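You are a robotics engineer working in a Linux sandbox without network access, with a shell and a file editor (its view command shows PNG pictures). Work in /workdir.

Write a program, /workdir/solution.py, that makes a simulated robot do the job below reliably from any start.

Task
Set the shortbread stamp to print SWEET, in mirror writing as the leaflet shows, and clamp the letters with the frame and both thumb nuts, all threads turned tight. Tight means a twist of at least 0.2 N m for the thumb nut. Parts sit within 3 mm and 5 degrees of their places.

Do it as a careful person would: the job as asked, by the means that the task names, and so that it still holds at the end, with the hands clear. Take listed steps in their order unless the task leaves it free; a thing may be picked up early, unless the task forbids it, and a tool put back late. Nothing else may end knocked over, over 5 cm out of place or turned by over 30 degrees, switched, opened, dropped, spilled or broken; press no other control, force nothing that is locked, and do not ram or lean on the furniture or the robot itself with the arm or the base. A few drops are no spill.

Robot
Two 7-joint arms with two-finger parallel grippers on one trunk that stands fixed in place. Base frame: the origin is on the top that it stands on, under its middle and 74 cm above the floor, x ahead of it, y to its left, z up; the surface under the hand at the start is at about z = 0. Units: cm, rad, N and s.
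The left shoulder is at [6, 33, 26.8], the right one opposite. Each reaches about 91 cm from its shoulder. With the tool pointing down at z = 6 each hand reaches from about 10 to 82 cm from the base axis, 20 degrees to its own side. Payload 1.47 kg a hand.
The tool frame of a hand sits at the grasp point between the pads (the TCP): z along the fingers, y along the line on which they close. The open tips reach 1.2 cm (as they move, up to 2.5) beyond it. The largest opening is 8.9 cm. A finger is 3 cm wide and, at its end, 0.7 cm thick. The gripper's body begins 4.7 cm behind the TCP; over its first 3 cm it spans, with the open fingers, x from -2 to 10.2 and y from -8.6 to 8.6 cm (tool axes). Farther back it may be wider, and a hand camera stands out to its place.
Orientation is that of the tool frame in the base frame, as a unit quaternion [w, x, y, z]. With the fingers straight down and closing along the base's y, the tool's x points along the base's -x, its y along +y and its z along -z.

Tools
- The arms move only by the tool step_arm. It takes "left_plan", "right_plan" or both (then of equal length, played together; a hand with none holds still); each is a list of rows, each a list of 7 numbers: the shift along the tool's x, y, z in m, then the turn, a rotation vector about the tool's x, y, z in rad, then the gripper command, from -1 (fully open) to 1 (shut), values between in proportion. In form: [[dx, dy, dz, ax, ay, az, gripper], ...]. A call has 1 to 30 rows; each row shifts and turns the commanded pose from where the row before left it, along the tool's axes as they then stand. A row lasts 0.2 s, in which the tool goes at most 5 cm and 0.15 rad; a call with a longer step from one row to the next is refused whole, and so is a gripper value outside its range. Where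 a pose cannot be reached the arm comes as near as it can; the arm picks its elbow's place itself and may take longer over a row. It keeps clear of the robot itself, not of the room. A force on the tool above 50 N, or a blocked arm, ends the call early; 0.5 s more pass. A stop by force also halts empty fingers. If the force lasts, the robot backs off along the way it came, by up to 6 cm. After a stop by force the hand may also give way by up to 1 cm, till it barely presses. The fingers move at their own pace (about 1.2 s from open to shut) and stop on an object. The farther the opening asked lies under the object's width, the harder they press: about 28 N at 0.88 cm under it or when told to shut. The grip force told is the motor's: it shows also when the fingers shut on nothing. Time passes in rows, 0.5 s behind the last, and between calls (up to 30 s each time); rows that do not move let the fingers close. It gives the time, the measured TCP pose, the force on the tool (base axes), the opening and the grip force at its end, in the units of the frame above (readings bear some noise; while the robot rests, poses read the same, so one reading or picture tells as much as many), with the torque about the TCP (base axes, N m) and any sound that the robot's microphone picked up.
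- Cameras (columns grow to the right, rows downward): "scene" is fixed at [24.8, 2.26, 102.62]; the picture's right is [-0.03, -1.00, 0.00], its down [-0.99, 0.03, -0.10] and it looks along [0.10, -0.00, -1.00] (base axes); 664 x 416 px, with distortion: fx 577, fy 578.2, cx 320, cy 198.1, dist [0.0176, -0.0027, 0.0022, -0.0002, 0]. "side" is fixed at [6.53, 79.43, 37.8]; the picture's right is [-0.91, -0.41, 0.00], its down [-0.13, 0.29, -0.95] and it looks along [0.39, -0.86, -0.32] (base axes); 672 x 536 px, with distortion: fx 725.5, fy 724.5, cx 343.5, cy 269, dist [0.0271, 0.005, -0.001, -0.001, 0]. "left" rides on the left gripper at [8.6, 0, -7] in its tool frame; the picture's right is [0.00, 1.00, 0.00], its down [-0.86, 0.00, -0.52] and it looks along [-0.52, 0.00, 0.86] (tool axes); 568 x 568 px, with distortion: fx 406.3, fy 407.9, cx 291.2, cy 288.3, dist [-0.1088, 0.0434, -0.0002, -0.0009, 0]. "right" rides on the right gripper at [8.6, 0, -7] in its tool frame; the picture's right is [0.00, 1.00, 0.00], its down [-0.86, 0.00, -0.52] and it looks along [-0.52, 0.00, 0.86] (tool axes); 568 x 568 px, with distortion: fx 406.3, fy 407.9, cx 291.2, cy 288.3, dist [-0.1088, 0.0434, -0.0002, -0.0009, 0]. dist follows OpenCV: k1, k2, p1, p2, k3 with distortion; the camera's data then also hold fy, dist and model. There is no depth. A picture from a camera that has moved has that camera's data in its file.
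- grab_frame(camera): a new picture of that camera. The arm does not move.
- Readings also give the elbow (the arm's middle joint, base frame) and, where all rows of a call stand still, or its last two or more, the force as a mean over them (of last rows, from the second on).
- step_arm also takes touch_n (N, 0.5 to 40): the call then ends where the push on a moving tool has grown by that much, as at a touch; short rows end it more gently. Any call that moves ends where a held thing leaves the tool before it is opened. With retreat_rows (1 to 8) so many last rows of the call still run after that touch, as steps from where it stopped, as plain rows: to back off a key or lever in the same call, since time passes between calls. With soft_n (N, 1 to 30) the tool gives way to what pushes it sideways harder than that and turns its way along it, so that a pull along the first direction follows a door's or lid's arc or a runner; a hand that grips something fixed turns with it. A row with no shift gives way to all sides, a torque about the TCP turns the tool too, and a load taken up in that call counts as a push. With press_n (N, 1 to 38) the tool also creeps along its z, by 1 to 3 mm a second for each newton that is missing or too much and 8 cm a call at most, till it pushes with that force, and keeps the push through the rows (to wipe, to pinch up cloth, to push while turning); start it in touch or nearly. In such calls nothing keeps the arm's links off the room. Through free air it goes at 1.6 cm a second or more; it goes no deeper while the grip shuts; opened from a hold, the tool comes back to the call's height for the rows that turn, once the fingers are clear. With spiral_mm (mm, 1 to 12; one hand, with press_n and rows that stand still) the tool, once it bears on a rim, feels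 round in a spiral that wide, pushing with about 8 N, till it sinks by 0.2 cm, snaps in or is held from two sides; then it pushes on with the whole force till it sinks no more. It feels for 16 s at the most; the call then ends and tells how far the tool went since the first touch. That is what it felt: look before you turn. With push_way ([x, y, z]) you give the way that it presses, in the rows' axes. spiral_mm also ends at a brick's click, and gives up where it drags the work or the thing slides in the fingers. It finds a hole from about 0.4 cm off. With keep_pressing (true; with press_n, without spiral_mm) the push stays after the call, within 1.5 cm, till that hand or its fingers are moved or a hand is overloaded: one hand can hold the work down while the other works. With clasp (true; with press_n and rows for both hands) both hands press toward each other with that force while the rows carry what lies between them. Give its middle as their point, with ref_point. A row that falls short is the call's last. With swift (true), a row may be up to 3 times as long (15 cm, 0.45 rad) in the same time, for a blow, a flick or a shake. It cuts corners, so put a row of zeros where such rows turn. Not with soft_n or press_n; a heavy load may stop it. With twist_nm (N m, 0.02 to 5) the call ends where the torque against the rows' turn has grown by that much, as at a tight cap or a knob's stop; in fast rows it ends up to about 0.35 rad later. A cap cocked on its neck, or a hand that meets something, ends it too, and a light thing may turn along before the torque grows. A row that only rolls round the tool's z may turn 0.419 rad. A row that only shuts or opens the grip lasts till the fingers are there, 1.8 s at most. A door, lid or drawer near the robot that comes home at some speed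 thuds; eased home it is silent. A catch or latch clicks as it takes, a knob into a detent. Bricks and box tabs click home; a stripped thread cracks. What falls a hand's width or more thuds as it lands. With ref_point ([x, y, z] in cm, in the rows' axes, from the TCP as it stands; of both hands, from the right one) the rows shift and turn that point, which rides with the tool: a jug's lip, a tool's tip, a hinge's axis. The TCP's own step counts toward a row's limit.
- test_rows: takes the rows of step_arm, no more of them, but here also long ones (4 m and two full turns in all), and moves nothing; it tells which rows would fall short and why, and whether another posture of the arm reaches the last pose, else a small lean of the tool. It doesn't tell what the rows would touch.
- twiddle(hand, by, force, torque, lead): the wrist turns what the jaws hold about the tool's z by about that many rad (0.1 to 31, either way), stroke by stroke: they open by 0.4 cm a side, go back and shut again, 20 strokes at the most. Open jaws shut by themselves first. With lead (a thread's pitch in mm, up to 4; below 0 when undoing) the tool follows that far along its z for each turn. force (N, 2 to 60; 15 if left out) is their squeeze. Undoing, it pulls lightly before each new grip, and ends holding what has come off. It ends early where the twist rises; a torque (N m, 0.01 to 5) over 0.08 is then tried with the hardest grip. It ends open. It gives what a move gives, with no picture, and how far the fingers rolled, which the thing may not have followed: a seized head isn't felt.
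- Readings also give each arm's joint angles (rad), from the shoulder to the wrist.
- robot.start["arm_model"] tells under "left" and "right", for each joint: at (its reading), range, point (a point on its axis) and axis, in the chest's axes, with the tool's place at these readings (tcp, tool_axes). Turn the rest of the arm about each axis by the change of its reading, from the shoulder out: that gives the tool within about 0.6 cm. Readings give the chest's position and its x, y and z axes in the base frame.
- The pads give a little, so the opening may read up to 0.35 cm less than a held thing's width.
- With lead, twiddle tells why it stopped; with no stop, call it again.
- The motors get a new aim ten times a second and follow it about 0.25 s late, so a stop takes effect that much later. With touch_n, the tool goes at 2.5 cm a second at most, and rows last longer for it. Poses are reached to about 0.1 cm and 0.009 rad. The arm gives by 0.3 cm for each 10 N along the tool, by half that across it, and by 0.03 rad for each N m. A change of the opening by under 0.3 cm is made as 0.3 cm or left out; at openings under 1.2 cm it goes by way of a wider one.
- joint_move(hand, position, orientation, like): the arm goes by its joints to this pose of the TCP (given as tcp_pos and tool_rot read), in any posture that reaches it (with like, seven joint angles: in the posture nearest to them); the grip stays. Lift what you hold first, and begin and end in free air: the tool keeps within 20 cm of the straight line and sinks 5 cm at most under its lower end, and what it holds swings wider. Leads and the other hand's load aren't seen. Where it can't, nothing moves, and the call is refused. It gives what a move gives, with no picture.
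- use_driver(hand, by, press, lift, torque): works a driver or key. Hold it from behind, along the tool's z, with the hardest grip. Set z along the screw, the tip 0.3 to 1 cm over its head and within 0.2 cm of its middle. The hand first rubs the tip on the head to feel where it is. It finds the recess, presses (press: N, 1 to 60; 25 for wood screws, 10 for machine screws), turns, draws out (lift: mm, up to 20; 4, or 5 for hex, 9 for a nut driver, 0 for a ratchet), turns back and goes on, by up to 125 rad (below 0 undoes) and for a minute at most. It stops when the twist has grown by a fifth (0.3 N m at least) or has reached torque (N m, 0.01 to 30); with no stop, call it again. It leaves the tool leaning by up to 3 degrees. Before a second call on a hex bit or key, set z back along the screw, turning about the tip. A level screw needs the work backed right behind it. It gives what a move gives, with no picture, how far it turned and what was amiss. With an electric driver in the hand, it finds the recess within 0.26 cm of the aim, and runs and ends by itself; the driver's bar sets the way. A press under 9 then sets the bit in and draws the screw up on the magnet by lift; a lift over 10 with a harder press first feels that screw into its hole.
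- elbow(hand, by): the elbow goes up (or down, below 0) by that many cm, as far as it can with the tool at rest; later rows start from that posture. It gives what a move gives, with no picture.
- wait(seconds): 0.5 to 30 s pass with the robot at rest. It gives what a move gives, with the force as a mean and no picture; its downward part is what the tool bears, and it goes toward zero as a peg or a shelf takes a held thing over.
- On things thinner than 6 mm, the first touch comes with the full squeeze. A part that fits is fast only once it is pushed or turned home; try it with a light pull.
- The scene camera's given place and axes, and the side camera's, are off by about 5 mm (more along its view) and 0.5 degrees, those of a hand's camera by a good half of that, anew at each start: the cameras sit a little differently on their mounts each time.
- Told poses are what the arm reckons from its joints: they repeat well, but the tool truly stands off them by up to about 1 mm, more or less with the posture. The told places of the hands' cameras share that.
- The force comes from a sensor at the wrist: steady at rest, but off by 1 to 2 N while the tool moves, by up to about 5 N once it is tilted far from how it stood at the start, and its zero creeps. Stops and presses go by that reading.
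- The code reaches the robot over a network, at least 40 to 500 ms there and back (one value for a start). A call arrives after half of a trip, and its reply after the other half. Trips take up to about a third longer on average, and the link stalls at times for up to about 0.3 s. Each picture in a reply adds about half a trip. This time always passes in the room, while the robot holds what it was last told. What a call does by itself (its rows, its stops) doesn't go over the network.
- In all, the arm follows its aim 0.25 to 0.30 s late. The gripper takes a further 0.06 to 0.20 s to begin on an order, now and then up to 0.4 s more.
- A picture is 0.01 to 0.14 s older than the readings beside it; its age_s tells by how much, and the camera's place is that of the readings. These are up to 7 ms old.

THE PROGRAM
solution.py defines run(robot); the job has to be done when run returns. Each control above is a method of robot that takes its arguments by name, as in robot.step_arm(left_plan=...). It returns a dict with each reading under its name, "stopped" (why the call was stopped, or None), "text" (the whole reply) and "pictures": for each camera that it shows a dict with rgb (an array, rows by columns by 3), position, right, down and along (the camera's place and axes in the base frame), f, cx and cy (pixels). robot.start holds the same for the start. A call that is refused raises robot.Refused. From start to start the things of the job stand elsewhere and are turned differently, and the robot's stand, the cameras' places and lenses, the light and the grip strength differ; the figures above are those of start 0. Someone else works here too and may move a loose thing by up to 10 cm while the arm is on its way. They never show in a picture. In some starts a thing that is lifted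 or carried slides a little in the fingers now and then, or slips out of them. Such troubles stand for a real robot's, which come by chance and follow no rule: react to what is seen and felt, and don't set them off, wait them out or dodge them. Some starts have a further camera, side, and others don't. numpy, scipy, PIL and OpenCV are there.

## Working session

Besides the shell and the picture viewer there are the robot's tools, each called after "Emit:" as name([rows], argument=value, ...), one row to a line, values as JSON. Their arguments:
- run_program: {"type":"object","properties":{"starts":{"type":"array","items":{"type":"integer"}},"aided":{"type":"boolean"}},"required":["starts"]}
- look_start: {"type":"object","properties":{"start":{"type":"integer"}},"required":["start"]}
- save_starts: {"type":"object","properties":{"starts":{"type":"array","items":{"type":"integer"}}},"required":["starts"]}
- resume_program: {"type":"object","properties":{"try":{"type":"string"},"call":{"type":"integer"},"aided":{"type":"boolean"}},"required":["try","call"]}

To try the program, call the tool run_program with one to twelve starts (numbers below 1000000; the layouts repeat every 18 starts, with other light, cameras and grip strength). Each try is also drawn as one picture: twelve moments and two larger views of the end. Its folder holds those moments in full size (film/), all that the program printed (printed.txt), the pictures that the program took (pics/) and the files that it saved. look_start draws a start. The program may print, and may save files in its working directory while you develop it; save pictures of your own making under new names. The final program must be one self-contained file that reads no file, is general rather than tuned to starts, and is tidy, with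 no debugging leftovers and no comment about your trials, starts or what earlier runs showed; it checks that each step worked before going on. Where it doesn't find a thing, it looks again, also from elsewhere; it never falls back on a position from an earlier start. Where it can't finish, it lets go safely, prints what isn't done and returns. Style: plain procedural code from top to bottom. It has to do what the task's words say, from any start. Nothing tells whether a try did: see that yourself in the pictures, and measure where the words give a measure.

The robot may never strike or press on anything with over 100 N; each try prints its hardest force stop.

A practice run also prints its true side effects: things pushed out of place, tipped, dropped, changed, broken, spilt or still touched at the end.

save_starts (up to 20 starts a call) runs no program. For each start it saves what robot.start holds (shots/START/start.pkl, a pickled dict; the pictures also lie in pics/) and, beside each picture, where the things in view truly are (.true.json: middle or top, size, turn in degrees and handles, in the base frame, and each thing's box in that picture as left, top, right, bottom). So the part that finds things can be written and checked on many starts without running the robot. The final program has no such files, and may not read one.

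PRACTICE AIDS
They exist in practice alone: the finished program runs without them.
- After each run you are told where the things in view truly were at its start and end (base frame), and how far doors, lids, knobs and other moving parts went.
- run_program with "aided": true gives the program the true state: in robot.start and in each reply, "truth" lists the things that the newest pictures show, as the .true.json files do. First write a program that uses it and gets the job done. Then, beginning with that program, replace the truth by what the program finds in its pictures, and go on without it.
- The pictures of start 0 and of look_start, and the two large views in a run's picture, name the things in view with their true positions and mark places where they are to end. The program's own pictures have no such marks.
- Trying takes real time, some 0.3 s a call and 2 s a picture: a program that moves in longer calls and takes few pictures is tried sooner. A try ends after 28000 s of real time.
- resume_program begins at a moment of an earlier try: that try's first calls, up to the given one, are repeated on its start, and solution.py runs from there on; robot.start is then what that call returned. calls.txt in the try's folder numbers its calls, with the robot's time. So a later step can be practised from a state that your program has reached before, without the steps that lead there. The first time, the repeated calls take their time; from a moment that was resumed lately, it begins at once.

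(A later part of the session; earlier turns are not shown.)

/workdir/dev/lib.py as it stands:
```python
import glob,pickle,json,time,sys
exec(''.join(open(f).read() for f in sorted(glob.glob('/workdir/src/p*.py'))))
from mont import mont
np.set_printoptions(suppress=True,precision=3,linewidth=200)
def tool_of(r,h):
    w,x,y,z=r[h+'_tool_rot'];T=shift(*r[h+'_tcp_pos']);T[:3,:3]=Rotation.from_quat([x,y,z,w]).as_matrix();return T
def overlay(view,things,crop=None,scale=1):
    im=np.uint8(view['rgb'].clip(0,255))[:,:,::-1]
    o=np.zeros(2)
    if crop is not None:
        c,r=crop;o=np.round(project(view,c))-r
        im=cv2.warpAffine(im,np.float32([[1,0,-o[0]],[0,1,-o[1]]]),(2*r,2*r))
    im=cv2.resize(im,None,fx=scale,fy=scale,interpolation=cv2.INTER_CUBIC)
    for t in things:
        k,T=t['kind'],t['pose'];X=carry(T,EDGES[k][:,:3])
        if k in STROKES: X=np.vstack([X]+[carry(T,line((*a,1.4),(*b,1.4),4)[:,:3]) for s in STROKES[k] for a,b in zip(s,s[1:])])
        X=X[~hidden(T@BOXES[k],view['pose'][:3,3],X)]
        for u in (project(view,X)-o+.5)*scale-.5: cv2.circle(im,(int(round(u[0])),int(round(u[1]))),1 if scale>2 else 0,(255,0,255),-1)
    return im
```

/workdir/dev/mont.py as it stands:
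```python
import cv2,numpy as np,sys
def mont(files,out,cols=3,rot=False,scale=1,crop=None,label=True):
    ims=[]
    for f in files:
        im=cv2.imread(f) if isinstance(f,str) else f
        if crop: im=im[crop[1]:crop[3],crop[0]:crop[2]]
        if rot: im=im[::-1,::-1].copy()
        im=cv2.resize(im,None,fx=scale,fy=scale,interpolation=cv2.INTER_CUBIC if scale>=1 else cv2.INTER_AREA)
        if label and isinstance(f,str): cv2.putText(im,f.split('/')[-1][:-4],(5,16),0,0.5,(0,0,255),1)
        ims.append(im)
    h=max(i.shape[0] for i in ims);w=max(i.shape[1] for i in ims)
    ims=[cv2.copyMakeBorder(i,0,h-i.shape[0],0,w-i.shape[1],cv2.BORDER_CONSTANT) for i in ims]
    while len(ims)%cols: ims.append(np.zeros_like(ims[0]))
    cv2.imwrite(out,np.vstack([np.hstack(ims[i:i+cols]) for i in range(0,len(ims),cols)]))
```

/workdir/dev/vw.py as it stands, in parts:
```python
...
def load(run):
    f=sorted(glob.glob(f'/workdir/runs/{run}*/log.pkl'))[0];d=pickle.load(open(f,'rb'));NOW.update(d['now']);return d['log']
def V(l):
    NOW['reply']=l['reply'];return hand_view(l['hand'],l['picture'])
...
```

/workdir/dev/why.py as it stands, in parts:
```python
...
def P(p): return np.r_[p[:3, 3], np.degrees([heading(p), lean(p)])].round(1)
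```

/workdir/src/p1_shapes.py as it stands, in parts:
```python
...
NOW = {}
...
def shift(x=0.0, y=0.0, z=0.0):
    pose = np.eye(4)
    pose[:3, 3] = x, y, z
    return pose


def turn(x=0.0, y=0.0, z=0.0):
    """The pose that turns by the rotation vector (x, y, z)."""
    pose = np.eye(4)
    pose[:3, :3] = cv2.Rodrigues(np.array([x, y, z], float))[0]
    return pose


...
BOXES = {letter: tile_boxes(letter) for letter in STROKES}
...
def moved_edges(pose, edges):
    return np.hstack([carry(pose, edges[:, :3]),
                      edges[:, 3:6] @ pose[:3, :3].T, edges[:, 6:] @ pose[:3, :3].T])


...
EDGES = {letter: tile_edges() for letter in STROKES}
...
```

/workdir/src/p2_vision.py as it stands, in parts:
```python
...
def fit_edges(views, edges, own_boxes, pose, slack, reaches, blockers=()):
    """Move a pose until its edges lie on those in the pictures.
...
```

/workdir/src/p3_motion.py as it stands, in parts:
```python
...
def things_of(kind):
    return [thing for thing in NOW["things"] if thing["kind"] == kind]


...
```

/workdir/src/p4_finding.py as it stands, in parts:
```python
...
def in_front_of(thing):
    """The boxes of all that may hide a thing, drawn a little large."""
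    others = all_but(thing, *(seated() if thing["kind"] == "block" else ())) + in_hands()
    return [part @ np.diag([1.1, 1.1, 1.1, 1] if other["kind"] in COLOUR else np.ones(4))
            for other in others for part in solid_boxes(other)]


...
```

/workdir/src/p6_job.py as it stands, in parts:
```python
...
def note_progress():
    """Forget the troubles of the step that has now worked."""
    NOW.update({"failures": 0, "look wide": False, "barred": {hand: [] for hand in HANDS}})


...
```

```bash
cd /workdir; cat src/p6_job.py; cat dev/mk.sh; cat dev/dbg.py
```

```text
# ------------------------------------------------------------------- the job

TIGHTENING_NM = 0.3   # the twist that a nut is turned with
TIGHT_NM = 0.22       # the least twist that it has to bear
NUT_LEAD_IN = 0.38    # how far a nut slips over its stud before the thread takes
NUT_OPENING = NUT_WIDTH + 0.55
WRIST_END = 2.85      # the wrist rolls this far either way


def the_block():
    if not things_of("block"):
        NOW["look wide"] = True
        raise Setback("the block is not to be seen")
    return things_of("block")[0]


def turner(block_pose, seat):
    """The hand on a stud's side of the block."""
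    return "left" if (block_pose @ seat - block_pose)[1, 3] > 0 else "right"


def nut_tool(point, yaw):
    """The tool pose for turning a nut whose middle is at this point."""
    return hand_down(*point, yaw) @ shift(z=0.25 - finger_reach(NUT_WIDTH))


def wrist_angle(hand, joints):
    """The angle of the last joint, counted the way that a nut is tightened."""
    model = NOW["arms"][hand]
    return joints[6] * np.sign(np.dot(model["axis"][6], model["tool_axes"][2]))


def wound_back(hand, pose, grasp):
    """The turn of a nut's pose at which the wrist has the longest way to go."""
    rated = []
    for twin in twins("nut"):
        joints = posture(hand, tool_for(pose @ twin, grasp))
        angle = np.pi if joints is None else wrist_angle(hand, joints)
        rated.append((-angle if angle > -WRIST_END else -np.pi, twin))
    return best_first(rated)[0][1]


def roll_left(hand):
    """How far the wrist can still roll the way that a nut is tightened."""
    return WRIST_END - wrist_angle(hand, reading(hand, "joint angles"))


def holding_tool(block, pose, seat):
    """Where the other hand can hold the block, leaning away from a stud; or None."""
    far_end = pose @ turn(z=0 if seat[0, 3] > 0 else np.pi)
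    mounted = [block] + seated() + [part for kind in (*WORD, "frame") for part in things_of(kind)]
    for depth, x, pitch in itertools.product((1.0, 0.35), (7.8, 9.0, 6.8), (-0.5, -0.35)):
        tool = far_end @ hand_down(-x, 0, -depth, 0, pitch) @ shift(z=-finger_reach(5.0))
        if (finger_space(tool, 5.0 + OPENING, mounted) > 0.15
                and reaches(OTHER[turner(pose, seat)], tool)):
            return tool
    return None


def workable(block, pose):
    """Whether every step can be done with the block at this pose."""
    if pose[1, 0] > 0:
        pose = pose @ turn(z=np.pi)
    if lean(pose) > 0.025 or pose[1, 0] > -0.85 or not firm_under("block", pose):
        return False
    for kind, seat in STEPS:
        if kind != "nut":
            tool = tool_for(pose @ seat, mounting_grasps(kind)[0])
            if not any(feasible(hand, tool) for hand in HANDS):
                return False
        else:
            # The wrist rolls a little less than a full turn.
            turns = [feasible(turner(pose, seat), nut_tool((pose @ seat)[:3, 3], yaw)) for yaw in angles(8)]
            if sum(turns) < 7 or holding_tool(block, pose, seat) is None:
                return False
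    return True


def lay_block():
    """See to it that the block lies flat where both hands can work on it."""
    for frame in things_of("frame"):
        if "seat" not in frame and over(the_block(), frame["pose"][:3, 3], 1.5):
            inspect_plate(frame)
            relay(frame)
            raise Setback("the frame hid the block")
    for _ in range(4):
        block = the_block()
        views = inspect_plate(block)
        # Once the frame is on, nothing can drop out.
        for part in seated() if len(seated()) <= len(WORD) else ():
            if not any(still_there(view, part) for view in views):
                NOW["things"] = all_but(part)
                raise Setback(f"the {name_of(part['kind'])} has left the block")
        if workable(block, block["pose"]):
            yaw = heading(block["pose"])
            if not seated():
                yaw = yaw % np.pi - np.pi
            set_pose(block, resting("block", shift(*block["pose"][:3, 3]) @ turn(z=yaw)))
            return
        relay(block, lambda pose: workable(block, pose))
    raise Setback("the block does not come to lie as it should")


def direct_way(thing, pose, seat):
    """A hand, a grasp and a twin of the pose with which a part goes straight to its seat; or None."""
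    kind, block = thing["kind"], the_block()
    hands = [turner(block["pose"], seat)] if kind == "nut" else hands_for(pose[:3, 3])
    for hand, grasp in itertools.product(hands, mounting_grasps(kind)):
        place = block["pose"] @ seat
        there = tool_for(place @ wound_back(hand, place, grasp) if kind == "nut" else place, grasp)
        room = min(room_for(thing, place, grasp), finger_space(there, grasp["width"], [thing]))
        if not reaches(hand, there) or (kind in STROKES and room < 0.1):
            continue
        rated = []
        for twin in twins(kind):
            tool, room = tool_for(pose @ twin, grasp), room_for(thing, pose @ twin, grasp)
            if room > 0.2 and reaches(hand, tool):
                roll = abs(posture(hand, tool)[6] - posture(hand, there)[6])
                rated.append((0.05 * roll - min(room, 0.8), pose @ twin))
        if rated:
            return hand, grasp, min(rated, key=lambda option: option[0])[1]
    return None


def line_up(hand, seat, rise):
    """Bring the held part near its seat and see both in one picture.

    rise is the height over the seat at which it may first touch. Gives the tool pose
    that seats it.
    """
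    block, held = the_block(), NOW["held"][hand]
    # The frame would hide the block, so it waits on the robot's side of it.
    aside = -5.0 * np.sign(block["pose"][0, 1]) if held["kind"] == "frame" else 0.0
    wait = 2.2 if held["kind"] in STROKES else 1.5
    travel(hand, tool_for(block["pose"] @ shift(0, aside, rise + wait) @ seat, held))
    view = look(hand)
    slid, swung = check_hold(hand, view)
    if not track([view], block):
        raise Setback("the block is not where it was")
    tool = tool_for(block["pose"] @ seat, held)
    if slid > 0.7 or swung > 0.2:
        raise Setback(f"the {name_of(held['kind'])} has slid in the fingers")
    if held["kind"] in STROKES and finger_space(tool, held["width"]) < 0.05:
        raise Setback("something is in the way on the block")
    glide(hand, shift(z=rise + wait) @ tool, 1.0)
    return tool


def feel_in(hand, tool, rise, play_cm):
    """Lower a part to its seat; where it meets a rim, feel for the opening. Tells whether it is in."""
    if glide(hand, shift(z=rise + 0.4) @ tool, 0.3, touch_n=2.5):
        glide(hand, shift(z=-0.5) @ tool, 0.1, touch_n=2)
    for search in ({}, {"spiral_mm": 3}, {"spiral_mm": 5}, {"spiral_mm": 5}):
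        height = (tool_pose(hand) - tool)[2, 3]
        if height < play_cm or height > rise + 0.8:
            break
        play(hand, [np.zeros(6)] * (1 if search else 14), press_n=7, push_way=(-tool[2, :3]).tolist(),
             **search)
    miss = (tool_pose(hand) - tool)[:3, 3]
    return -0.45 < miss[2] < play_cm and length(miss[:2]) < 1.2


def insert(hand, seat):
    """Put the held part on the block; a nut gets its first half turn."""
    held, block = NOW["held"][hand], the_block()
    if held["kind"] == "nut":
        seat = shift(seat[0, 3], 0, STUD_HEIGHT - NUT_LEAD_IN + NUT_HALF)
        seat = seat @ wound_back(hand, block["pose"] @ seat, held)
        rise, play_cm = NUT_LEAD_IN, 0.2
    else:
        rise, play_cm = (POCKET_DEPTH, 0.45) if held["kind"] in STROKES else (2.0, 0.6)
    tool = line_up(hand, seat, rise)
    if not feel_in(hand, tool, rise, play_cm):
        raise Setback(f"the {name_of(held['kind'])} did not find its seat")
    if held["kind"] == "nut":
        down = -held["pose"][:3, 2]
        play(hand, [np.r_[0, 0, 0, 0.14 * down]] * int(np.clip(roll_left(hand) / 0.14, 1, 26)),
             press_n=4, push_way=down.tolist(), ref_point=held["pose"][:3, 3].tolist())
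    # Feeling for the seat may have drawn the block along.
    drawn = (tool_pose(hand) @ held["pose"] - block["pose"] @ seat)[:2, 3]
    if length(drawn) > 0.15:
        set_pose(block, shift(*drawn) @ block["pose"])
    release(hand, block["pose"] @ seat)


def roll(hand, by, stride, **options):
    """Roll the tool about its axis, stride rad a row. Tells whether it went all the way."""
    goal, count = NOW["aim"][hand] @ turn(z=by), int(abs(by) / stride) + 1
    there = play(hand, [np.array([0, 0, 0, 0, 0, by / count])] * count, **options)
    settle()
    NOW["aim"][hand] = goal if there else tool_pose(hand)
    return there


def bears_twist(hand, free):
    """Turn on in small steps. Tells whether the wrist, at rest, feels the twist of a tight nut."""
    for _ in range(30):
        glide(hand, NOW["aim"][hand] @ turn(z=0.025))
        if reading(hand, "ft_torque")[2] - free > TIGHT_NM:
            return True
    return False


def screw_down(hand, lowest):
    """Turn the nut between the fingers, stroke by stroke. Tells whether it has come tight.

    The tool follows it down, but not below the given height.
    """
    height, snug = NOW["aim"][hand][2, 3], False
    for _ in range(12):
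        roll(hand, roll_left(hand) - 2 * WRIST_END, 0.4)
        glide(hand, shift(z=height - NOW["aim"][hand][2, 3]) @ NOW["aim"][hand])
        free = reading(hand, "ft_torque")[2]
        if abs(grip(hand, NUT_WIDTH - SQUEEZE) - NUT_WIDTH) > 0.3:
            raise Setback("the fingers did not shut on the nut as they should")
        if snug:
            roll(hand, 1.5, 0.06, twist_nm=TIGHTENING_NM)
            if bears_twist(hand, free):
                return True
        snug = not roll(hand, roll_left(hand), 0.25, twist_nm=0.1)
        height = max(lowest, height - THREAD_PITCH * (2 * WRIST_END - roll_left(hand)) / (2 * np.pi))
        grip(hand, NUT_OPENING)
    return False


def tighten(nut, seat):
    """Screw a nut on its stud down while the other hand holds the block. Tells whether it is tight."""
    block = the_block()
    hand = turner(block["pose"], seat)
    helper, holding = OTHER[hand], holding_tool(block, block["pose"], seat)
    if holding is None:
        raise Setback("there is no room to hold the block")
    home = (block["pose"] @ seat)[:3, 3]
    nut["pose"] = shift(*home[:2], np.clip(nut["pose"][2, 3], home[2], home[2] + 0.65))
    yaw = heading(wound_back(hand, shift(*home), mounting_grasps("nut")[0]))
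    park(helper)
    grip(hand, NUT_OPENING)
    travel(hand, raised(nut_tool(nut["pose"][:3, 3], yaw), HOVER))
    grip(helper, 5.0 + OPENING)
    travel(helper, raised(holding, HOVER))
    reach_round(helper, holding)
    if abs(grip(helper, 5.0 - SQUEEZE) - 5.0) > 0.35:
        raise Setback("the fingers did not shut on the block as they should")
    sight(hand, nut)
    reach_round(hand, nut_tool(nut["pose"][:3, 3], yaw))
    tight = screw_down(hand, nut_tool(home, yaw)[2, 3] + 0.05)
    nut["pose"] = shift(*home)
    for each, gap in ((hand, NUT_OPENING), (helper, 5.0 + OPENING)):
        grip(each, gap)
        glide(each, raised(NOW["aim"][each], HOVER), 0.7)
    park(helper)
    return tight


def in_seat(kind, miss):
    """Whether a part that is seen this far off its seat is in it; a nut only has to be on its stud."""
    if kind == "nut":
        return length(miss[:2]) < 0.6 and length(miss[3:5]) < 0.4
    if kind == "frame":
        return (np.abs(miss) < (0.3, 0.3, 0.55, 0.15, 0.03, 0.03)).all()
    return length(miss[:2]) < 0.3 and abs(miss[2]) < 0.42 and length(miss[3:]) < 0.15


def bring(thing, seat):
    """Put a part on its seat or, where no hand can do that at once, to where one can."""
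    upright = lean(thing["pose"]) < 0.03 and thing.get("level", True)
    way = direct_way(thing, thing["pose"], seat) if upright else None
    if way is None:
        relay(thing, lambda pose: direct_way(thing, pose, seat) is not None)
    else:
        hand, grasp, thing["pose"] = way
        take(hand, thing, grasp)
        insert(hand, seat)


def mount(kind, seat):
    """Do one step of the leaflet, until a close look shows the part in its seat."""
    tight = False
    for _ in range(7):
        thing = find(kind, (the_block()["pose"] @ seat)[:3, 3])
        place = the_block()["pose"] @ seat
        miss = min((offset(place, thing["pose"] @ twin) for twin in twins(kind)),
                   key=lambda miss: abs(miss[5]))
        if not in_seat(kind, miss):
            bring(thing, seat)
        elif kind == "nut" and (not tight or miss[2] > 0.25):
            tight = tighten(thing, seat)
        else:
            thing.update(pose=place, seat=seat)
            return
    raise Setback(f"the {name_of(kind)} does not go into its seat")


def steps_left():
    return [(kind, seat) for kind, seat in STEPS
            if not any(np.array_equal(part["seat"], seat) for part in seated())]


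def clear_hands():
    """Free both hands: open and lift the empty ones, and put aside what the others hold."""
    for hand in HANDS:
        if corners(load_boxes(hand, NOW["aim"][hand]))[..., 2].min() < 6:
            if not NOW["held"][hand]:
                grip(hand, min(WIDEST, max(NOW["gap"][hand], float(reading(hand, "finger_gap")) + 0.6)))
            glide(hand, raised(NOW["aim"][hand], HOVER + 1), 0.7)
    for hand in sorted(HANDS, key=lambda hand: NOW["held"][hand] is not None):
        if NOW["held"][hand]:
            put_aside(hand)
        park(hand)


def let_go():
    """As a last resort, lower what is held until it bears on something and leave it there."""
    for hand in HANDS:
        if NOW["held"][hand]:
            NOW["held"][hand] = None
            glide(hand, shift(z=2 - NOW["aim"][hand][2, 3]) @ NOW["aim"][hand], 0.3, touch_n=3)
            grip(hand, float(reading(hand, "finger_gap")) + OPENING)
            glide(hand, raised(NOW["aim"][hand], 10))


def note_progress():
    """Forget the troubles of the step that has now worked."""
    NOW.update({"failures": 0, "look wide": False, "barred": {hand: [] for hand in HANDS}})


def begin(robot):
    """Take in what the start tells about the arms and their cameras."""
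    start = robot.start
    chest = shift(*start["chest position"])
    chest[:3, :3] = np.transpose(start["chest axes"])
    NOW.update({"robot": robot, "reply": start, "arms": start["arm_model"], "chest": chest,
                "things": [], "held": dict.fromkeys(HANDS), "gap": dict.fromkeys(HANDS, WIDEST),
                "aim": {}, "told mount": {}, "mount": {}, "mount fit": dict.fromkeys(HANDS, 0.6),
                "cast": {}, "setbacks": 0,
                # Until it is found, the board is thought of as far out of the way.
                "board": shift(300) @ turn(z=-np.pi / 2), "board found": False})
    note_progress()
    for hand in HANDS:
        picture = start["pictures"][hand]
        NOW["aim"][hand] = tool_pose(hand)
        NOW["mount"][hand] = NOW["told mount"][hand] = inverse(tool_pose(hand)) @ told_pose(picture)
        NOW["cast"][hand] = colour_cast(picture)
        refine_mount(hand, picture)


def run(robot):
    begin(robot)
    # "failures" counts the setbacks since the last step that worked.
    while steps_left() and NOW["failures"] < 8 and NOW["setbacks"] < 30:
        try:
            clear_hands()
            survey()
            lay_block()
            for kind, seat in steps_left():
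                mount(kind, seat)
                note_progress()
        except (Setback, robot.Refused) as trouble:
            print(f"Looking again: {trouble}.")
            NOW["failures"] += 1
            NOW["setbacks"] += 1
    try:
        clear_hands()
    except (Setback, robot.Refused):
        let_go()
    if steps_left():
        print("Not done: " + ", ".join(name_of(kind) for kind, _ in steps_left()) + ".")
    else:
        print("The stamp is set to print SWEET; the frame is on and both nuts are tight.")
cd /workdir; cat src/p*.py dev/dbg.py > solution.py; python -m py_compile solution.py


# ---- development only
import pickle, time
np.set_printoptions(suppress=True, precision=2, linewidth=200)
LOG = []
OUT = open("trace.txt", "w")
def say(*a): print(NOW["reply"].get("clock"), *a, file=OUT, flush=True)
def D(o): return o * (1, 1, 1, 57.3, 57.3, 57.3)
def P(p): return None if p is None else np.r_[p[:3, 3], np.degrees([heading(p), lean(p)])]
STACK = []
def spy(name, after=None, before=None):
    f = globals()[name]
    def g(*a, **k):
        STACK.append(name); b = before(*a, **k) if before else None
        try: r = f(*a, **k)
        except Setback as e:
            if not getattr(e, "said", 0): say("SETBACK", "/".join(STACK), e); e.said = 1
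            raise
        finally: STACK.pop()
        if after: say(name, *after(r, b, *a, **k))
        return r
    globals()[name] = g
_hand_view = hand_view
def hand_view(hand, picture):
    v = _hand_view(hand, picture)
    LOG.append(dict(hand=hand, picture=picture, reply={k: x for k, x in NOW["reply"].items() if k != "pictures"}, truth=NOW.get("truth"), tag="/".join(STACK),
                    things=[dict(x) for x in NOW["things"]], held={h: x and dict(x) for h, x in NOW["held"].items()}))
    return v
def TH(ts): return "; ".join(f"{t['kind']} {P(t['pose']).round(1)} {t.get('misfit', 0):.2f}" for t in ts).replace("  ", " ").replace("  ", " ")
def IX(): return f"#{len(LOG) - 1}"
spy("survey", lambda r, b: (IX(), TH([t for t in NOW["things"] if "seat" not in t])))
spy("find", lambda r, b, k, n: (IX(), TH([r]), r.get("level"), (r["pose"][:3, 3] - n) if length(r["pose"][:3, 3] - n) < 2 else ""))
spy("inspect_plate", lambda r, b, p: (IX(), p["kind"], P(p["pose"])))
spy("sight", lambda r, b, h, t: (IX(), D(offset(b, t["pose"]))), lambda h, t: t["pose"])
spy("track", lambda r, b, v, t: (IX(), bool(r), round(r, 2), D(offset(b, t["pose"]))), lambda v, t: t["pose"])
spy("check_hold", lambda r, b, h, v: (IX(), D(offset(b, NOW["held"][h]["pose"]))), lambda h, v: NOW["held"][h]["pose"])
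spy("take", lambda r, b, h, t, g: (h, t["kind"], "gap", reading(h, "finger_gap"), reading(h, "grasp_force"), g["pose"][:3, 3], "q7", reading(h, "joint angles")[6]))
spy("put_down", lambda r, b, h, p: (h, P(p)))
spy("feel_in", lambda r, b, h, t, *a: (r, D(offset(t, tool_pose(h)))))
spy("roll", lambda r, b, h, by, *a, **k: (r, round(by, 2), tool_pose(h)[:3, 3], reading(h, "wrist_force"), reading(h, "ft_torque")[2], reading(h, "joint angles")[6], reading(h, "finger_gap"), reading(h, "grasp_force")))
for n in ("relay", "put_aside", "line_up", "insert", "tighten", "inspect", "clear_hands", "lay_block", "reach_round", "park"): spy(n)
TW = []
spy("bears_twist", lambda r, b, h, f: (r, f, *TW), lambda h, f: TW.clear())
T_MAX = 2500
class Enough(Exception): pass
class Spy:
    def __init__(s, r): s.r = r; s.start = r.start; s.Refused = r.Refused
    def __getattr__(s, name):
        def call(**kw):
            if NOW["failures"] >= 5 or NOW["reply"].get("clock", 0) > T_MAX + s.start.get("clock", 0): raise Enough()
            try: out = getattr(s.r, name)(**kw)
            except s.Refused as e:
                say("   REFUSED", name, e); raise
            if STACK[-1:] == ["bears_twist"]: TW.append(out[list(kw)[0][:-4] + "ft_torque"][2])
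            if out.get("truth"): NOW["truth"] = out["truth"]
            extra = " | ".join(l for l in out["text"].split("\n") if not l.startswith(("clock", "left_", "right_", "chest", "left joints", "right joints", "taken")))
            extra = extra.replace("the force on the tool changed by as much as was asked; the commanded pose now lies on the row's line, as far along as the tool got", "touch").replace("; the commanded pose is now the measured one", "")
            if kw.get("press_n") and not kw.get("spiral_mm"): extra += " pressed"
            if extra and not (extra.endswith("touch") and STACK[-1:] in (["feel_in"], ["put_down"])) and not (STACK[-1:] == ["roll"] and "torque grew" in extra): say("   >", STACK[-1:], name, extra[:300])
            return out
        return call
_begin = begin
def begin(robot):
    if not robot.start["clock"]: return _begin(robot)
    NOW.update(pickle.load(open("/workdir/dev/resume.pkl", "rb")), robot=robot, reply=robot.start, failures=0)
    NOW["aim"] = {h: tool_pose(h) for h in HANDS}
    NOW["gap"] = {h: NOW["held"][h]["width"] - 1 if NOW["held"][h] else float(reading(h, "finger_gap")) for h in HANDS}
    if RESUME: exec(RESUME, globals())
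RESUME = ""
_run = run
def run(robot):
    t0 = time.time()
    try: _run(Spy(robot))
    except Enough: print("dev: enough")
    finally:
        say("real", round(time.time() - t0), "cpu", round(time.process_time()))
        pickle.dump(dict(log=LOG, now={k: v for k, v in NOW.items() if k not in ("robot", "reply")}), open("log.pkl", "wb"))
```

```bash
cd /workdir; ls; ls runs 2>/dev/null | tail -40; cd dev; cat tr.sh vw.py why.py ed.py; W=220 sh tr.sh 018_start566 | tail -60
```

```text
__pycache__
dev
pics
runs
shots
solution.py
src
start0
015_start7
015_start8
015_start9
016_start0
016_start11
016_start13
016_start14
016_start15
016_start2
016_start3
016_start397
016_start4
016_start412
016_start8
016_start9
017_start11
017_start541
017_start545
017_start546
017_start547
017_start549
017_start550
017_start551
017_start552
017_start554
017_start556
017_start557
018_start545
018_start549
018_start550
018_start554
018_start557
018_start558
018_start560
018_start561
018_start562
018_start566
018_start571
018_start573
019_start550
# tr.sh run from to
awk -v a=${2:-0} -v b=${3:-99999} '$1>=a && $1<=b' /workdir/runs/$1/trace.txt | sed 's/  */ /g; s/\[ /[/g; s/ \]/]/g; s/-0\. /0 /g; s/ 0\. / 0 /g' | cut -c1-${W:-170}
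from lib import *
def load(run):
    f=sorted(glob.glob(f'/workdir/runs/{run}*/log.pkl'))[0];d=pickle.load(open(f,'rb'));NOW.update(d['now']);return d['log']
def V(l):
    NOW['reply']=l['reply'];return hand_view(l['hand'],l['picture'])
def allthings(l,v):
    return l.get('things',[])+[dict(t,pose=v['tool']@t['pose']) for h,t in l.get('held',{}).items() if t and h==l['hand']]
from vw import *
def why(hand,T):
    j=posture(hand,T)
    if j is None: return 'no IK'
    tool, points, _ = arm_chain(hand, j)
    forearm = np.linspace(points[5], points[3], 6)
    centres = np.vstack([carry(tool, HAND_BALLS[:, :3]), forearm]);radii = np.r_[HAND_BALLS[:, 3], np.full(len(forearm), 6.5)]
    low = np.vstack([ground()] + [solid_boxes(thing) for thing in NOW["things"]])
    return j.round(2),np.round([(distances(low, centres) - radii).min() - 0.7,(distances(furniture(), centres) - radii).min() - 1.0,(distances(rest_of_robot(hand), centres) - radii)[:len(HAND_BALLS) + 1].min()],1)
def P(p): return np.r_[p[:3, 3], np.degrees([heading(p), lean(p)])].round(1)
def edit(p,*pairs):
    p='/workdir/'+p;s=open(p).read()
    for pr in pairs:
        if len(pr)==2:
            assert s.count(pr[0])==1,(p,pr[0],s.count(pr[0])); s=s.replace(*pr)
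        else:
            a=s.index(pr[0]);b=s.index(pr[1],a) if pr[1] else len(s); s=s[:a]+pr[2]+s[b:]
    open(p,'w').write(s)
478.0 take left E gap 1.8 23.8 [-0.8 0 2.38] q7 2.861
484.4 check_hold #40 [0. 0 -0.26 0 0.14 0.]
484.4 track #40 True 1 [-0.03 0.01 -0.02 0 0 0.07]
491.6 > ['feel_in'] step_arm pressed
495.2 feel_in True [-0.03 0.07 -0.05 -0.08 0.06 0.01]
512.6 track #42 True 1 [0.05 -0.01 0.01 0 0 -0.06]
512.6 find #42 E [33.2 9.7 3. -90.5 2.9] 0.09 False [0. -0.04 0.09]
524.0 find #44 T [32.2 30.5 1.4 -159.5 0.] 0.14 True 
538.1 sight #45 [-0.02 -0.02 0 0. 0 -1.33]
546.3 take left T gap 1.8 25.8 [-0.8 0 2.38] q7 0.41
553.9 check_hold #46 [-0.02 0 -0.04 0.01 -0.31 -0.04]
553.9 track #46 True 1 [-0.03 0.03 -0.01 0 0 0.17]
562.3 feel_in True [-0.01 0.02 -0.01 -0.34 -0.15 -0.17]
579.1 track #48 True 1 [0.03 -0.03 0 0. 0 -0.25]
579.1 find #48 T [33.2 11.6 3.1 -90.1 0.9] 0.13 False [-0.01 -0.05 0.14]
594.4 inspect_plate #50 frame [49.44 -1.53 2.5 -90.02 0.]
594.4 find #50 frame [49.4 -1.5 2.5 -90. 0.] 0.00 None 
608.2 track #51 True 1 [-0.09 0.02 -0.02 0 0 -0.09]
608.2 sight #51 [-0.09 0.02 -0.02 0 0 -0.09]
617.0 take right frame gap 4.4 26.6 [2. 0 1.72] q7 -0.984
618.1 > ['line_up'] joint_move stopped (right hand): the held thing left the tool
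619.9 SETBACK insert/line_up the frame slipped out of the fingers
668.3 survey #56 block [32.1 7.9 2.2 -90.2 0.] 0.00; frame [35.2 6.3 2.9 -90. 2.7] 0.00; L [49.2 43.4 2.2 0.5 0.] 0.05; A [40.7 49. 2.2 -88.6 0.] 0.14; nut [45.7 19.7 1.4 6.2 0.] 0.04; nut [43.1 -11.8 1.8 -148.3 22.9] 0.
698.0 inspect_plate #58 frame [35.21 6.35 2.49 -90.29 33.53]
698.0 SETBACK lay_block/relay the fingers cannot get at the frame
734.5 survey #63 block [32.1 7.9 2.2 -90.2 0.] 0.00; nut [45.7 19.6 1.4 -10.3 0.] 0.03; L [49.3 43.4 2.2 1.5 0.] 0.09; A [40.7 48.9 2.2 -87.4 0.] 0.21; nut [43.1 -11.7 1.4 -2.5 0.] 0.05
761.4 inspect_plate #65 block [32.31 7.82 1.83 -91.13 0.]
772.6 find #67 nut [43.2 -11.7 1.4 -90. 0.] 0.07 True 
784.9 sight #68 [0.03 0.02 0 0 0 -0.]
793.4 take right nut gap 2.55 26.1 [0. 0 2.22] q7 -2.618
798.9 check_hold #69 [0 0 -0.02 -0.01 0.04 0.]
798.9 track #69 True 1 [-0.01 -0.18 0.01 0 0 -0.02]
805.0 > ['feel_in'] step_arm pressed
808.7 > ['feel_in'] step_arm the right tool went since the first touch: [-0.14, -0.59, -0.83] | stopped in row 1 (right hand): it sank and bears again, or is held from two sides
816.4 feel_in False [0.34 -0.4 0.48 -0.07 -0.58 0.03]
816.4 SETBACK insert the nut did not find its seat
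823.4 check_hold #70 [0 0 0. 0 0. 0.]
837.4 put_down right [42.13 7.86 1.35 -0.05 0.]
884.0 survey #75 block [32.1 7.8 2.4 -91.2 0.] 0.00; L [49.3 43.4 2.2 -0.3 0.] 0.04; A [40.7 48.9 2.2 -90.9 0.] 0.12; nut [42.7 7.6 1.4 3.2 0.] 0.02; nut [45.7 19.6 1.4 -3.4 0.] 0.03; E [33.4 8.8 1. 1.1 100.3] 0.24; S [3
910.0 inspect_plate #77 block [32.65 7.96 2.32 -89.28 6.72]
925.2 track #78 True 1 [-0.35 0.23 0 0. 0 -0.36]
925.2 sight #78 [-0.35 0.23 0 0. 0 -0.36]
927.5 > ['reach_round'] step_arm stopped in row 11 (left hand): touch
930.4 SETBACK lay_block/relay/take/reach_round the fingers met something on their way down
982.7 survey #83 block [32.9 8.3 2.3 -89.6 6.7] 0.00; L [49.3 43.4 2.2 -0.8 0.] 0.04; A [40.7 48.9 2.2 -91.2 0.] 0.12; nut [45.7 19.7 1.4 1.9 0.] 0.02; nut [42.7 7.6 1.4 4.9 0.] 0.05
1005.5 inspect_plate #85 block [32.73 8.26 2.42 -89.52 0.]
1012.9 find #87 nut [42.8 7.6 1.4 -90. 0.] 0.07 True 
1028.6 sight #88 [0.06 0.06 0 0. 0 -0.]
1036.9 take right nut gap 2.49 23.3 [0. 0 2.22] q7 -2.8
1042.5 check_hold #89 [0.01 0 0. -0.12 0.84 0.01]
1042.5 track #89 True 1 [0.36 -0.23 0 0 0. 0.3]
1048.6 > ['feel_in'] step_arm pressed
1052.1 > ['feel_in'] step_arm the right tool went since the first touch: [0.04, -0.86, -0.41]
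1069.2 feel_in True [0.32 -0.7 0.02 -0.37 -0.84 0.39]
1069.2 > ['insert'] step_arm pressed
1091.1 track #91 True 1 [0.03 -0.35 0 0 0 -0.29]
1091.1 find #91 nut [32.4 -0.8 4. -90.1 3.5] 0.06 False [0. -0.04 0.55]
1112.2 > ['reach_round'] step_arm stopped in row 11 (left hand): touch
1115.2 SETBACK tighten/reach_round the fingers met something on their way down
1115.2 real 1372 cpu 191
```

```bash
cd /workdir/dev; cat lib.py; ls; cat > t30.py <<'E'
from why import *
log=load('018_start566'); note_progress()
ims=[]
for i in (53,54,55,57,58):
    l=log[i]; ims.append(l['picture']['rgb'])
    print(i,l['tag'],l['hand'])
for t in log[58]['truth']:
    print({k:t[k] for k in t if k not in('box',)})
mont(ims,'m1.png',3,scale=0.9)
E
python t30.py | cut -c1-300
```

```text
import glob,pickle,json,time,sys
exec(''.join(open(f).read() for f in sorted(glob.glob('/workdir/src/p*.py'))))
from mont import mont
np.set_printoptions(suppress=True,precision=3,linewidth=200)
def tool_of(r,h):
    w,x,y,z=r[h+'_tool_rot'];T=shift(*r[h+'_tcp_pos']);T[:3,:3]=Rotation.from_quat([x,y,z,w]).as_matrix();return T
def overlay(view,things,crop=None,scale=1):
    im=np.uint8(view['rgb'].clip(0,255))[:,:,::-1]
    o=np.zeros(2)
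    if crop is not None:
        c,r=crop;o=np.round(project(view,c))-r
        im=cv2.warpAffine(im,np.float32([[1,0,-o[0]],[0,1,-o[1]]]),(2*r,2*r))
    im=cv2.resize(im,None,fx=scale,fy=scale,interpolation=cv2.INTER_CUBIC)
    for t in things:
        k,T=t['kind'],t['pose'];X=carry(T,EDGES[k][:,:3])
        if k in STROKES: X=np.vstack([X]+[carry(T,line((*a,1.4),(*b,1.4),4)[:,:3]) for s in STROKES[k] for a,b in zip(s,s[1:])])
        X=X[~hidden(T@BOXES[k],view['pose'][:3,3],X)]
        for u in (project(view,X)-o+.5)*scale-.5: cv2.circle(im,(int(round(u[0])),int(round(u[1]))),1 if scale>2 else 0,(255,0,255),-1)
    return im
base0.py
cam.py
chroma.pkl
col.py
d5.py
d7.py
dbg.py
e1.py
e2.py
e3.py
ed.py
fing.pkl
fing.py
fingC.pkl
fit0.py
kin0.py
lay.py
lay2.py
lib.py
m1.png
m2.png
mc.py
mc1.txt
mc2.txt
mk.sh
mont.py
moved.py
o1.txt
o2.txt
post.py
rs.py
sb.py
t1.py
t10.py
t11.py
t12.py
t2.py
t20.py
t21.py
t22.py
t23.py
t24.py
t25.py
t26.py
t27.py
t3.py
t4.py
t5.py
t6.py
t7.py
t8.py
t9.py
tdim.py
tr.sh
v1.py
v2.py
virt.py
virt2.py
vw.py
why.py
x1.py
x2.py
53 survey left
54 survey right
55 survey right
57 lay_block/inspect_plate left
58 lay_block/inspect_plate left
{'name': 'stamp block', 'centre': [32.7, 7.9, 2.0], 'size': [19.0, 5.0, 3.9], 'yaw': 89.0, 'tilt': 0, 'foot_top_z': [0.0, 3.9]}
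{'name': 'red letter tile', 'centre': [32.6, 4.0, 3.0], 'size': [1.6, 2.4, 2.8], 'yaw': -91.0, 'tilt': 0, 'foot_top_z': [1.6, 4.4]}
{'name': 'blue letter tile', 'centre': [32.7, 5.9, 3.0], 'size': [1.6, 2.4, 2.8], 'yaw': -92.0, 'tilt': 0, 'foot_top_z': [1.6, 4.4]}
{'name': 'yellow letter tile', 'centre': [32.8, 9.8, 3.0], 'size': [1.6, 2.4, 2.8], 'yaw': -92.0, 'tilt': 0, 'foot_top_z': [1.6, 4.4]}
{'name': 'yellow letter tile', 'centre': [32.7, 7.9, 3.0], 'size': [1.6, 2.4, 2.8], 'yaw': -91.0, 'tilt': 0, 'foot_top_z': [1.6, 4.4]}
{'name': 'green letter tile', 'centre': [32.8, 11.8, 3.0], 'size': [1.6, 2.4, 2.8], 'yaw': -91.0, 'tilt': 0, 'foot_top_z': [1.6, 4.4]}
{'name': 'letter frame', 'centre': [35.9, 6.4, 2.0], 'size': [19.0, 4.4, 0.5], 'yaw': -90.0, 'tilt': 58, 'foot_top_z': [0.0, 4.0]}
{'name': 'thumb nut', 'centre': [45.8, 19.7, 1.4], 'size': [2.6, 2.4, 1.1], 'yaw': -40.0, 'tilt': 0, 'foot_top_z': [0.8, 1.9]}
{'name': 'thumb nut', 'centre': [43.2, -11.7, 1.4], 'size': [2.6, 2.4, 1.1], 'yaw': -166.0, 'tilt': 0, 'foot_top_z': [0.8, 1.9]}
{'name': 'teal work board', 'centre': [45.3, 20.0, 1.0], 'size': [66.0, 16.0, 2.0], 'yaw': -90.0, 'tilt': 0, 'foot_top_z': [0.0, 2.0]}
{'name': 'stamp leaflet', 'centre': [62.9, 20.0, 13.3], 'size': [42.0, 19.3, 26.5], 'yaw': -90.0, 'tilt': 0, 'foot_top_z': [0.0, 26.5]}
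{'name': 'purple letter tile', 'centre': [49.3, 43.5, 2.2], 'size': [1.6, 2.4, 2.8], 'yaw': 0.0, 'tilt': 0, 'foot_top_z': [0.8, 3.6]}
{'name': 'orange letter tile', 'centre': [40.8, 49.0, 2.2], 'size': [1.6, 2.4, 2.8], 'yaw': -90.0, 'tilt': 0, 'foot_top_z': [0.8, 3.6]}
```

View /workdir/dev/m1.png

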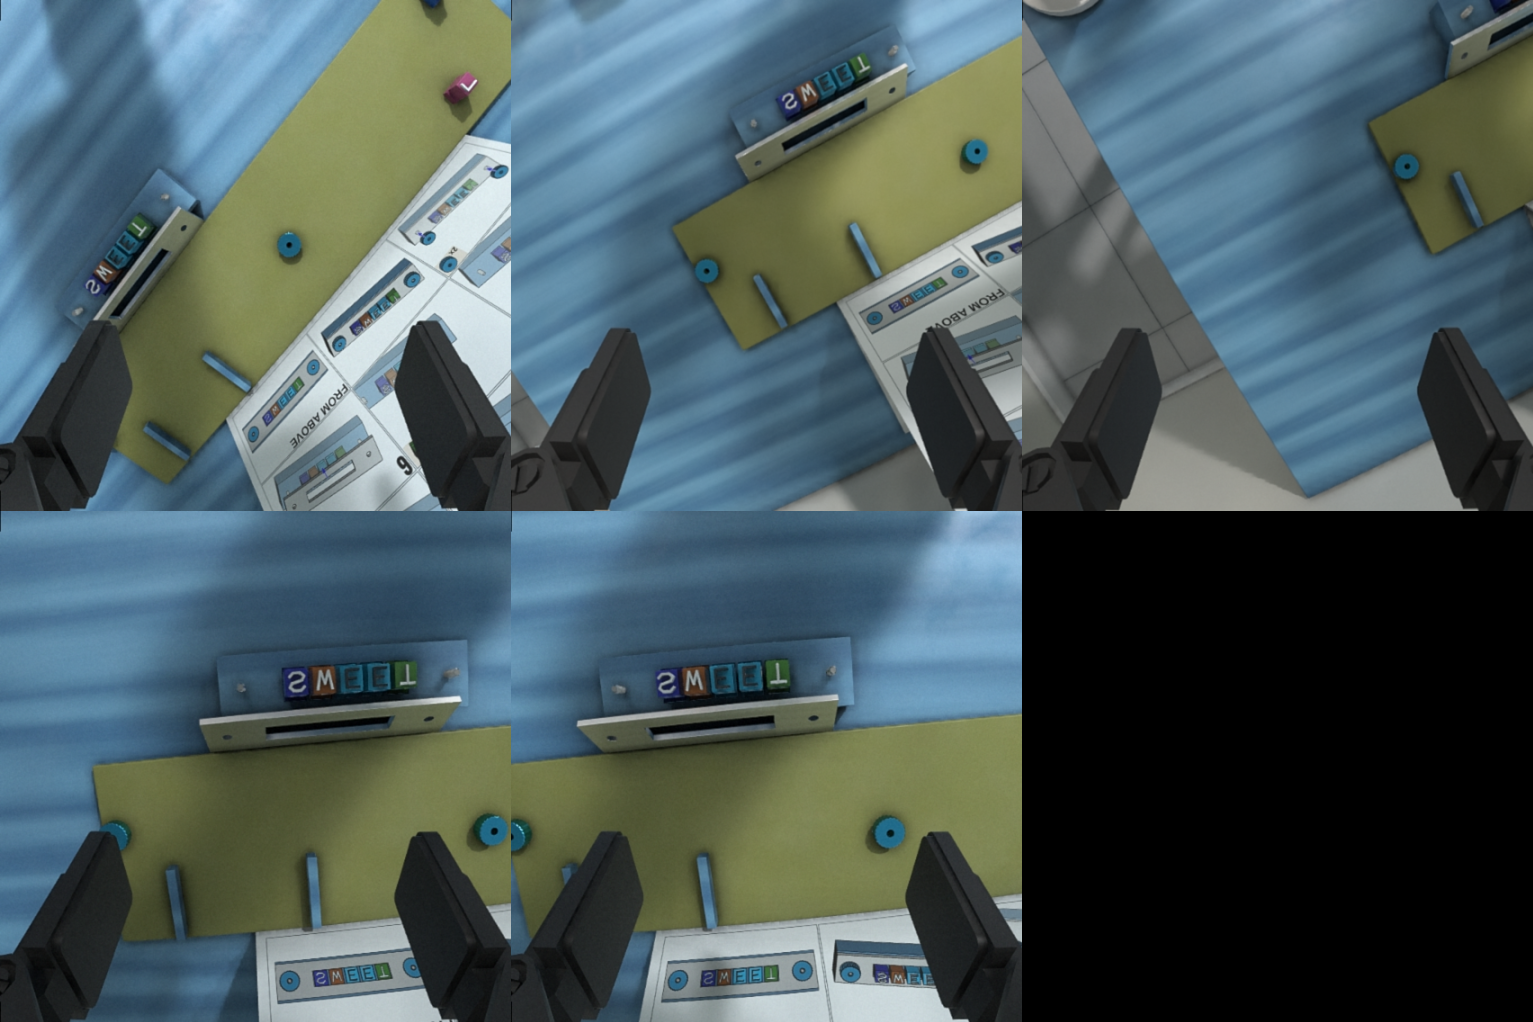

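```bash
cd /workdir/dev; cat t20.py t21.py mont.py; ls ../runs | wc -l; du -sh ../runs; df -h /workdir | tail -1; grep -l "frame slipped" ../runs/*/trace.txt
```

```text
from why import *
import gc
for f in sorted(glob.glob(f'/workdir/runs/{sys.argv[1]}*/log.pkl')):
    run=f.split('/')[-2];d=pickle.load(open(f,'rb'));NOW.update(d['now']);L=d['log'];i=0
    while i<len(L)-1:
        l=L[i]
        if not(l['tag'].endswith('inspect_plate') and L[i+1]['tag']==l['tag']): i+=1;continue
        k='block' if 'lay_block' in l['tag'] else 'frame';views=[V(l),V(L[i+1])];NOW['things']=l['things'];NOW['held']=l['held'];p=things_of(k)[0]
        tr=[t for t in l['truth'] if k in t['name']];B=in_front_of(p)
        pose,share,good=fit_plate(views,k,p['pose'],B);e,b=shape_of(k)
        lv=fit_edges(views,e,b,shift(*p['pose'][:3,3])@turn(z=heading(p['pose'])),(.5,.5,.5,1e-4,1e-4,.1),(7,5,4,3,3,2,2),B)
        print(run[:3],run[9:],i,k,len(seated()),'tilt',tr and tr[0]['tilt'],'free',np.degrees([pose[2,1],pose[2,0]]).round(1),'z',pose[2,3].round(2),lv[0][2,3].round(2),round(share,2),good,'ratio',round(lv[2]/max(good,1),2),flush=True);i+=2
from why import *
import lib
# replay every logged survey with the present code and compare block and frame with the truth
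for f in sorted(glob.glob(f'/workdir/runs/{sys.argv[1]}*/log.pkl')):
    run=f.split('/')[-2];d=pickle.load(open(f,'rb'));NOW.update(d['now']);L=d['log'];note_progress();n=0
    for k,g in itertools.groupby(range(len(L)),lambda i:L[i]['tag']=='survey'):
        if not k: continue
        g=list(g)[:15];n+=1
        if n>3: break
        views=[V(L[i]) for i in g];NOW['things']=L[g[0]]['things'];NOW['held']=dict.fromkeys(HANDS);it=iter([views]);lib.look_at=lambda *a:next(it,[])
        survey();out=[]
        for kind in('block','frame'):
            tr=[t for i in g for t in L[i]['truth'] if kind in t['name']][-1];me=things_of(kind)
            if not me: out.append(kind+' MISSING');continue
            p=me[0]['pose'];e=length(p[:2,3]-tr['centre'][:2]);dl=np.degrees(lean(p))-tr['tilt']
            if e>.35 or abs(dl)>3 or (kind=='frame' and 'seat' in me[0] and not any(t['kind']=='frame' and 'seat' in t for t in L[g[0]]['things'])): out.append(f"{kind} {P(p)} {'seat' in me[0]} true {tr['centre']} {tr['tilt']}")
        print(run[:3],run[9:],g[0],*out,flush=True)
import cv2,numpy as np,sys
def mont(files,out,cols=3,rot=False,scale=1,crop=None,label=True):
    ims=[]
    for f in files:
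        im=cv2.imread(f) if isinstance(f,str) else f
        if crop: im=im[crop[1]:crop[3],crop[0]:crop[2]]
        if rot: im=im[::-1,::-1].copy()
        im=cv2.resize(im,None,fx=scale,fy=scale,interpolation=cv2.INTER_CUBIC if scale>=1 else cv2.INTER_AREA)
        if label and isinstance(f,str): cv2.putText(im,f.split('/')[-1][:-4],(5,16),0,0.5,(0,0,255),1)
        ims.append(im)
    h=max(i.shape[0] for i in ims);w=max(i.shape[1] for i in ims)
    ims=[cv2.copyMakeBorder(i,0,h-i.shape[0],0,w-i.shape[1],cv2.BORDER_CONSTANT) for i in ims]
    while len(ims)%cols: ims.append(np.zeros_like(ims[0]))
    cv2.imwrite(out,np.vstack([np.hstack(ims[i:i+cols]) for i in range(0,len(ims),cols)]))
77
7.0G	../runs
/dev/vda        252G  8.6G   73G  11% /
../runs/016_start0/trace.txt
../runs/016_start3/trace.txt
../runs/018_start566/trace.txt
```

```bash
cd /workdir/dev; cat > t31.py <<'E'
from why import *
log=load('018_start566'); note_progress()
l=log[57];views=[V(l),V(log[58])];NOW['things']=l['things'];NOW['held']=l['held'];p=things_of('frame')[0]
print(P(p['pose']),P(things_of('block')[0]['pose']))
B=in_front_of(p)
E2=np.vstack([EDGES['frame'],moved_edges(shift(z=-.5),EDGES['frame'])])
for name,E in(('top',EDGES['frame']),('both',E2)):
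  for vs in (views,views[:1]):
    t0=time.time();out=[]
    for r in np.arange(-1.5,1.6,0.3):
        for y in (-1,0,1):
            for z in (0,-1):
                f=fit_edges(vs,E,BOXES['frame'],p['pose']@shift(0,y,z)@turn(r),(0.5,0.5,0.5,.1,.1,.1),(7,5,4,3,3,2,2),B)
                out.append((f[2],round(f[1],2),round(r,1),y,z,P(f[0])))
    print(name,len(vs),time.time()-t0)
    for o in sorted(out,key=lambda o:-o[0])[:7]: print('  ',*o)
E
python t31.py | cut -c1-300; python t20.py 018 | grep frame
```

```text
[ 35.2   6.3   2.9 -90.    2.7] [ 32.1   7.9   2.2 -90.2   0. ]
top 2 3.2185018062591553
   556 0.95 -0.9 1 0 [ 36.    6.4   2.1 -90.3  59.2]
   556 0.95 -0.9 1 -1 [ 36.    6.4   2.  -90.3  59.2]
   378 0.65 -0.3 0 -1 [ 35.2   6.4   1.8 -90.2  32.1]
   375 0.64 -0.6 0 -1 [ 35.2   6.4   1.9 -90.2  32.3]
   375 0.64 -0.3 1 0 [ 36.3   6.4   2.  -90.2  28.2]
   363 0.62 -0.6 0 0 [ 35.2   6.4   2.4 -90.2  33.9]
   355 0.61 -1.2 0 -1 [ 35.2   6.3   2.2 -90.3  70.8]
top 1 1.684812068939209
   279 0.96 -0.9 1 0 [ 36.    6.4   2.1 -90.3  59.4]
   278 0.95 -0.9 1 -1 [ 36.    6.4   2.1 -90.3  59.4]
   195 0.67 -0.3 1 0 [ 36.3   6.3   2.5 -90.2  31.2]
   194 0.66 -0.3 1 -1 [ 36.3   6.3   1.6 -90.2  28.1]
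   185 0.63 -1.2 0 -1 [ 35.2   6.2   2.1 -90.2  70.1]
   185 0.63 -0.6 0 -1 [ 35.2   6.3   2.1 -90.2  33.8]
   182 0.62 -0.6 0 0 [ 35.2   6.3   2.8 -90.2  35.7]
both 2 4.891183376312256
   683 0.96 -0.9 1 -1 [ 36.    6.4   2.  -90.3  59.2]
   682 0.96 -0.9 1 0 [ 36.    6.4   2.  -90.3  59.2]
   454 0.64 -0.3 1 0 [ 36.3   6.4   1.8 -90.2  27.3]
   416 0.59 -1.2 1 -1 [ 36.2   6.4   1.7 -90.3  65.4]
   415 0.58 -1.2 1 0 [ 36.2   6.4   1.7 -90.3  65.5]
   410 0.58 -0.6 0 0 [ 35.2   6.3   2.4 -90.2  33.9]
   410 0.58 -0.3 0 -1 [ 35.2   6.4   1.9 -90.1  32.1]
both 1 2.3260390758514404
   342 0.96 -0.9 1 0 [ 36.    6.4   2.1 -90.3  59.4]
   342 0.96 -0.9 1 -1 [ 36.    6.4   2.1 -90.3  59.4]
   237 0.67 -1.5 0 0 [ 35.4   6.5   3.7 -90.2  88.3]
   229 0.65 -1.5 0 -1 [ 35.5   6.6   2.4 -90.2  88. ]
   228 0.64 -0.3 1 0 [ 36.3   6.3   2.4 -90.3  31.1]
   227 0.64 -1.2 1 -1 [ 36.2   6.4   1.7 -90.3  65.5]
   211 0.66 -0.3 1 -1 [ 36.3   6.3   1.6 -90.2  27.9]
018 545 69 frame 5 tilt 0 free [-0.  0.] z 2.44 2.44 0.98 571 ratio 1.0
018 545 73 frame 5 tilt 0 free [-0.  0.] z 3.69 3.69 0.95 415 ratio 1.0
018 549 49 frame 5 tilt 0 free [ 0. -0.] z 2.45 2.45 1.0 583 ratio 1.0
018 549 53 frame 5 tilt 0 free [-0. -0.] z 3.69 3.69 0.99 438 ratio 1.0
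018 554 105 frame 5 tilt 0 free [-0.  0.] z 2.51 2.51 1.0 584 ratio 1.0
018 554 109 frame 5 tilt 0 free [0. 0.] z 2.86 2.86 0.99 423 ratio 1.0
018 557 69 frame 5 tilt 0 free [ 0. -0.] z 2.48 2.48 1.0 584 ratio 1.0
018 557 73 frame 5 tilt 0 free [ 0. -0.] z 3.6 3.6 0.99 404 ratio 1.0
018 558 41 frame 5 tilt 0 free [-0. -0.] z 2.56 2.56 0.92 538 ratio 1.0
018 558 45 frame 5 tilt 0 free [ 0. -0.] z 3.74 3.74 0.97 445 ratio 1.0
018 560 41 frame 5 tilt 0 free [0. 0.] z 2.48 2.48 1.0 583 ratio 1.0
018 560 45 frame 5 tilt 0 free [ 0. -0.] z 3.66 3.66 0.98 439 ratio 1.0
018 561 69 frame 5 tilt 0 free [-0.  0.] z 2.46 2.46 1.0 584 ratio 1.0
018 561 73 frame 5 tilt 0 free [-0.  0.] z 3.65 3.65 0.99 454 ratio 1.0
018 562 51 frame 5 tilt 0 free [0. 0.] z 2.45 2.45 1.0 584 ratio 1.0
018 562 55 frame 5 tilt 0 free [0. 0.] z 3.61 3.61 0.95 397 ratio 1.0
018 566 49 frame 5 tilt 0 free [0. 0.] z 2.5 2.5 0.99 581 ratio 1.0
018 571 45 frame 5 tilt 0 free [-0.  0.] z 2.48 2.48 1.0 584 ratio 1.0
018 571 49 frame 5 tilt 0 free [0. 0.] z 3.71 3.71 0.98 476 ratio 1.0
018 573 45 frame 5 tilt 0 free [ 0. -0.] z 2.43 2.43 1.0 583 ratio 1.0
018 573 49 frame 5 tilt 0 free [ 0. -0.] z 2.86 2.86 0.75 348 ratio 1.0
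```

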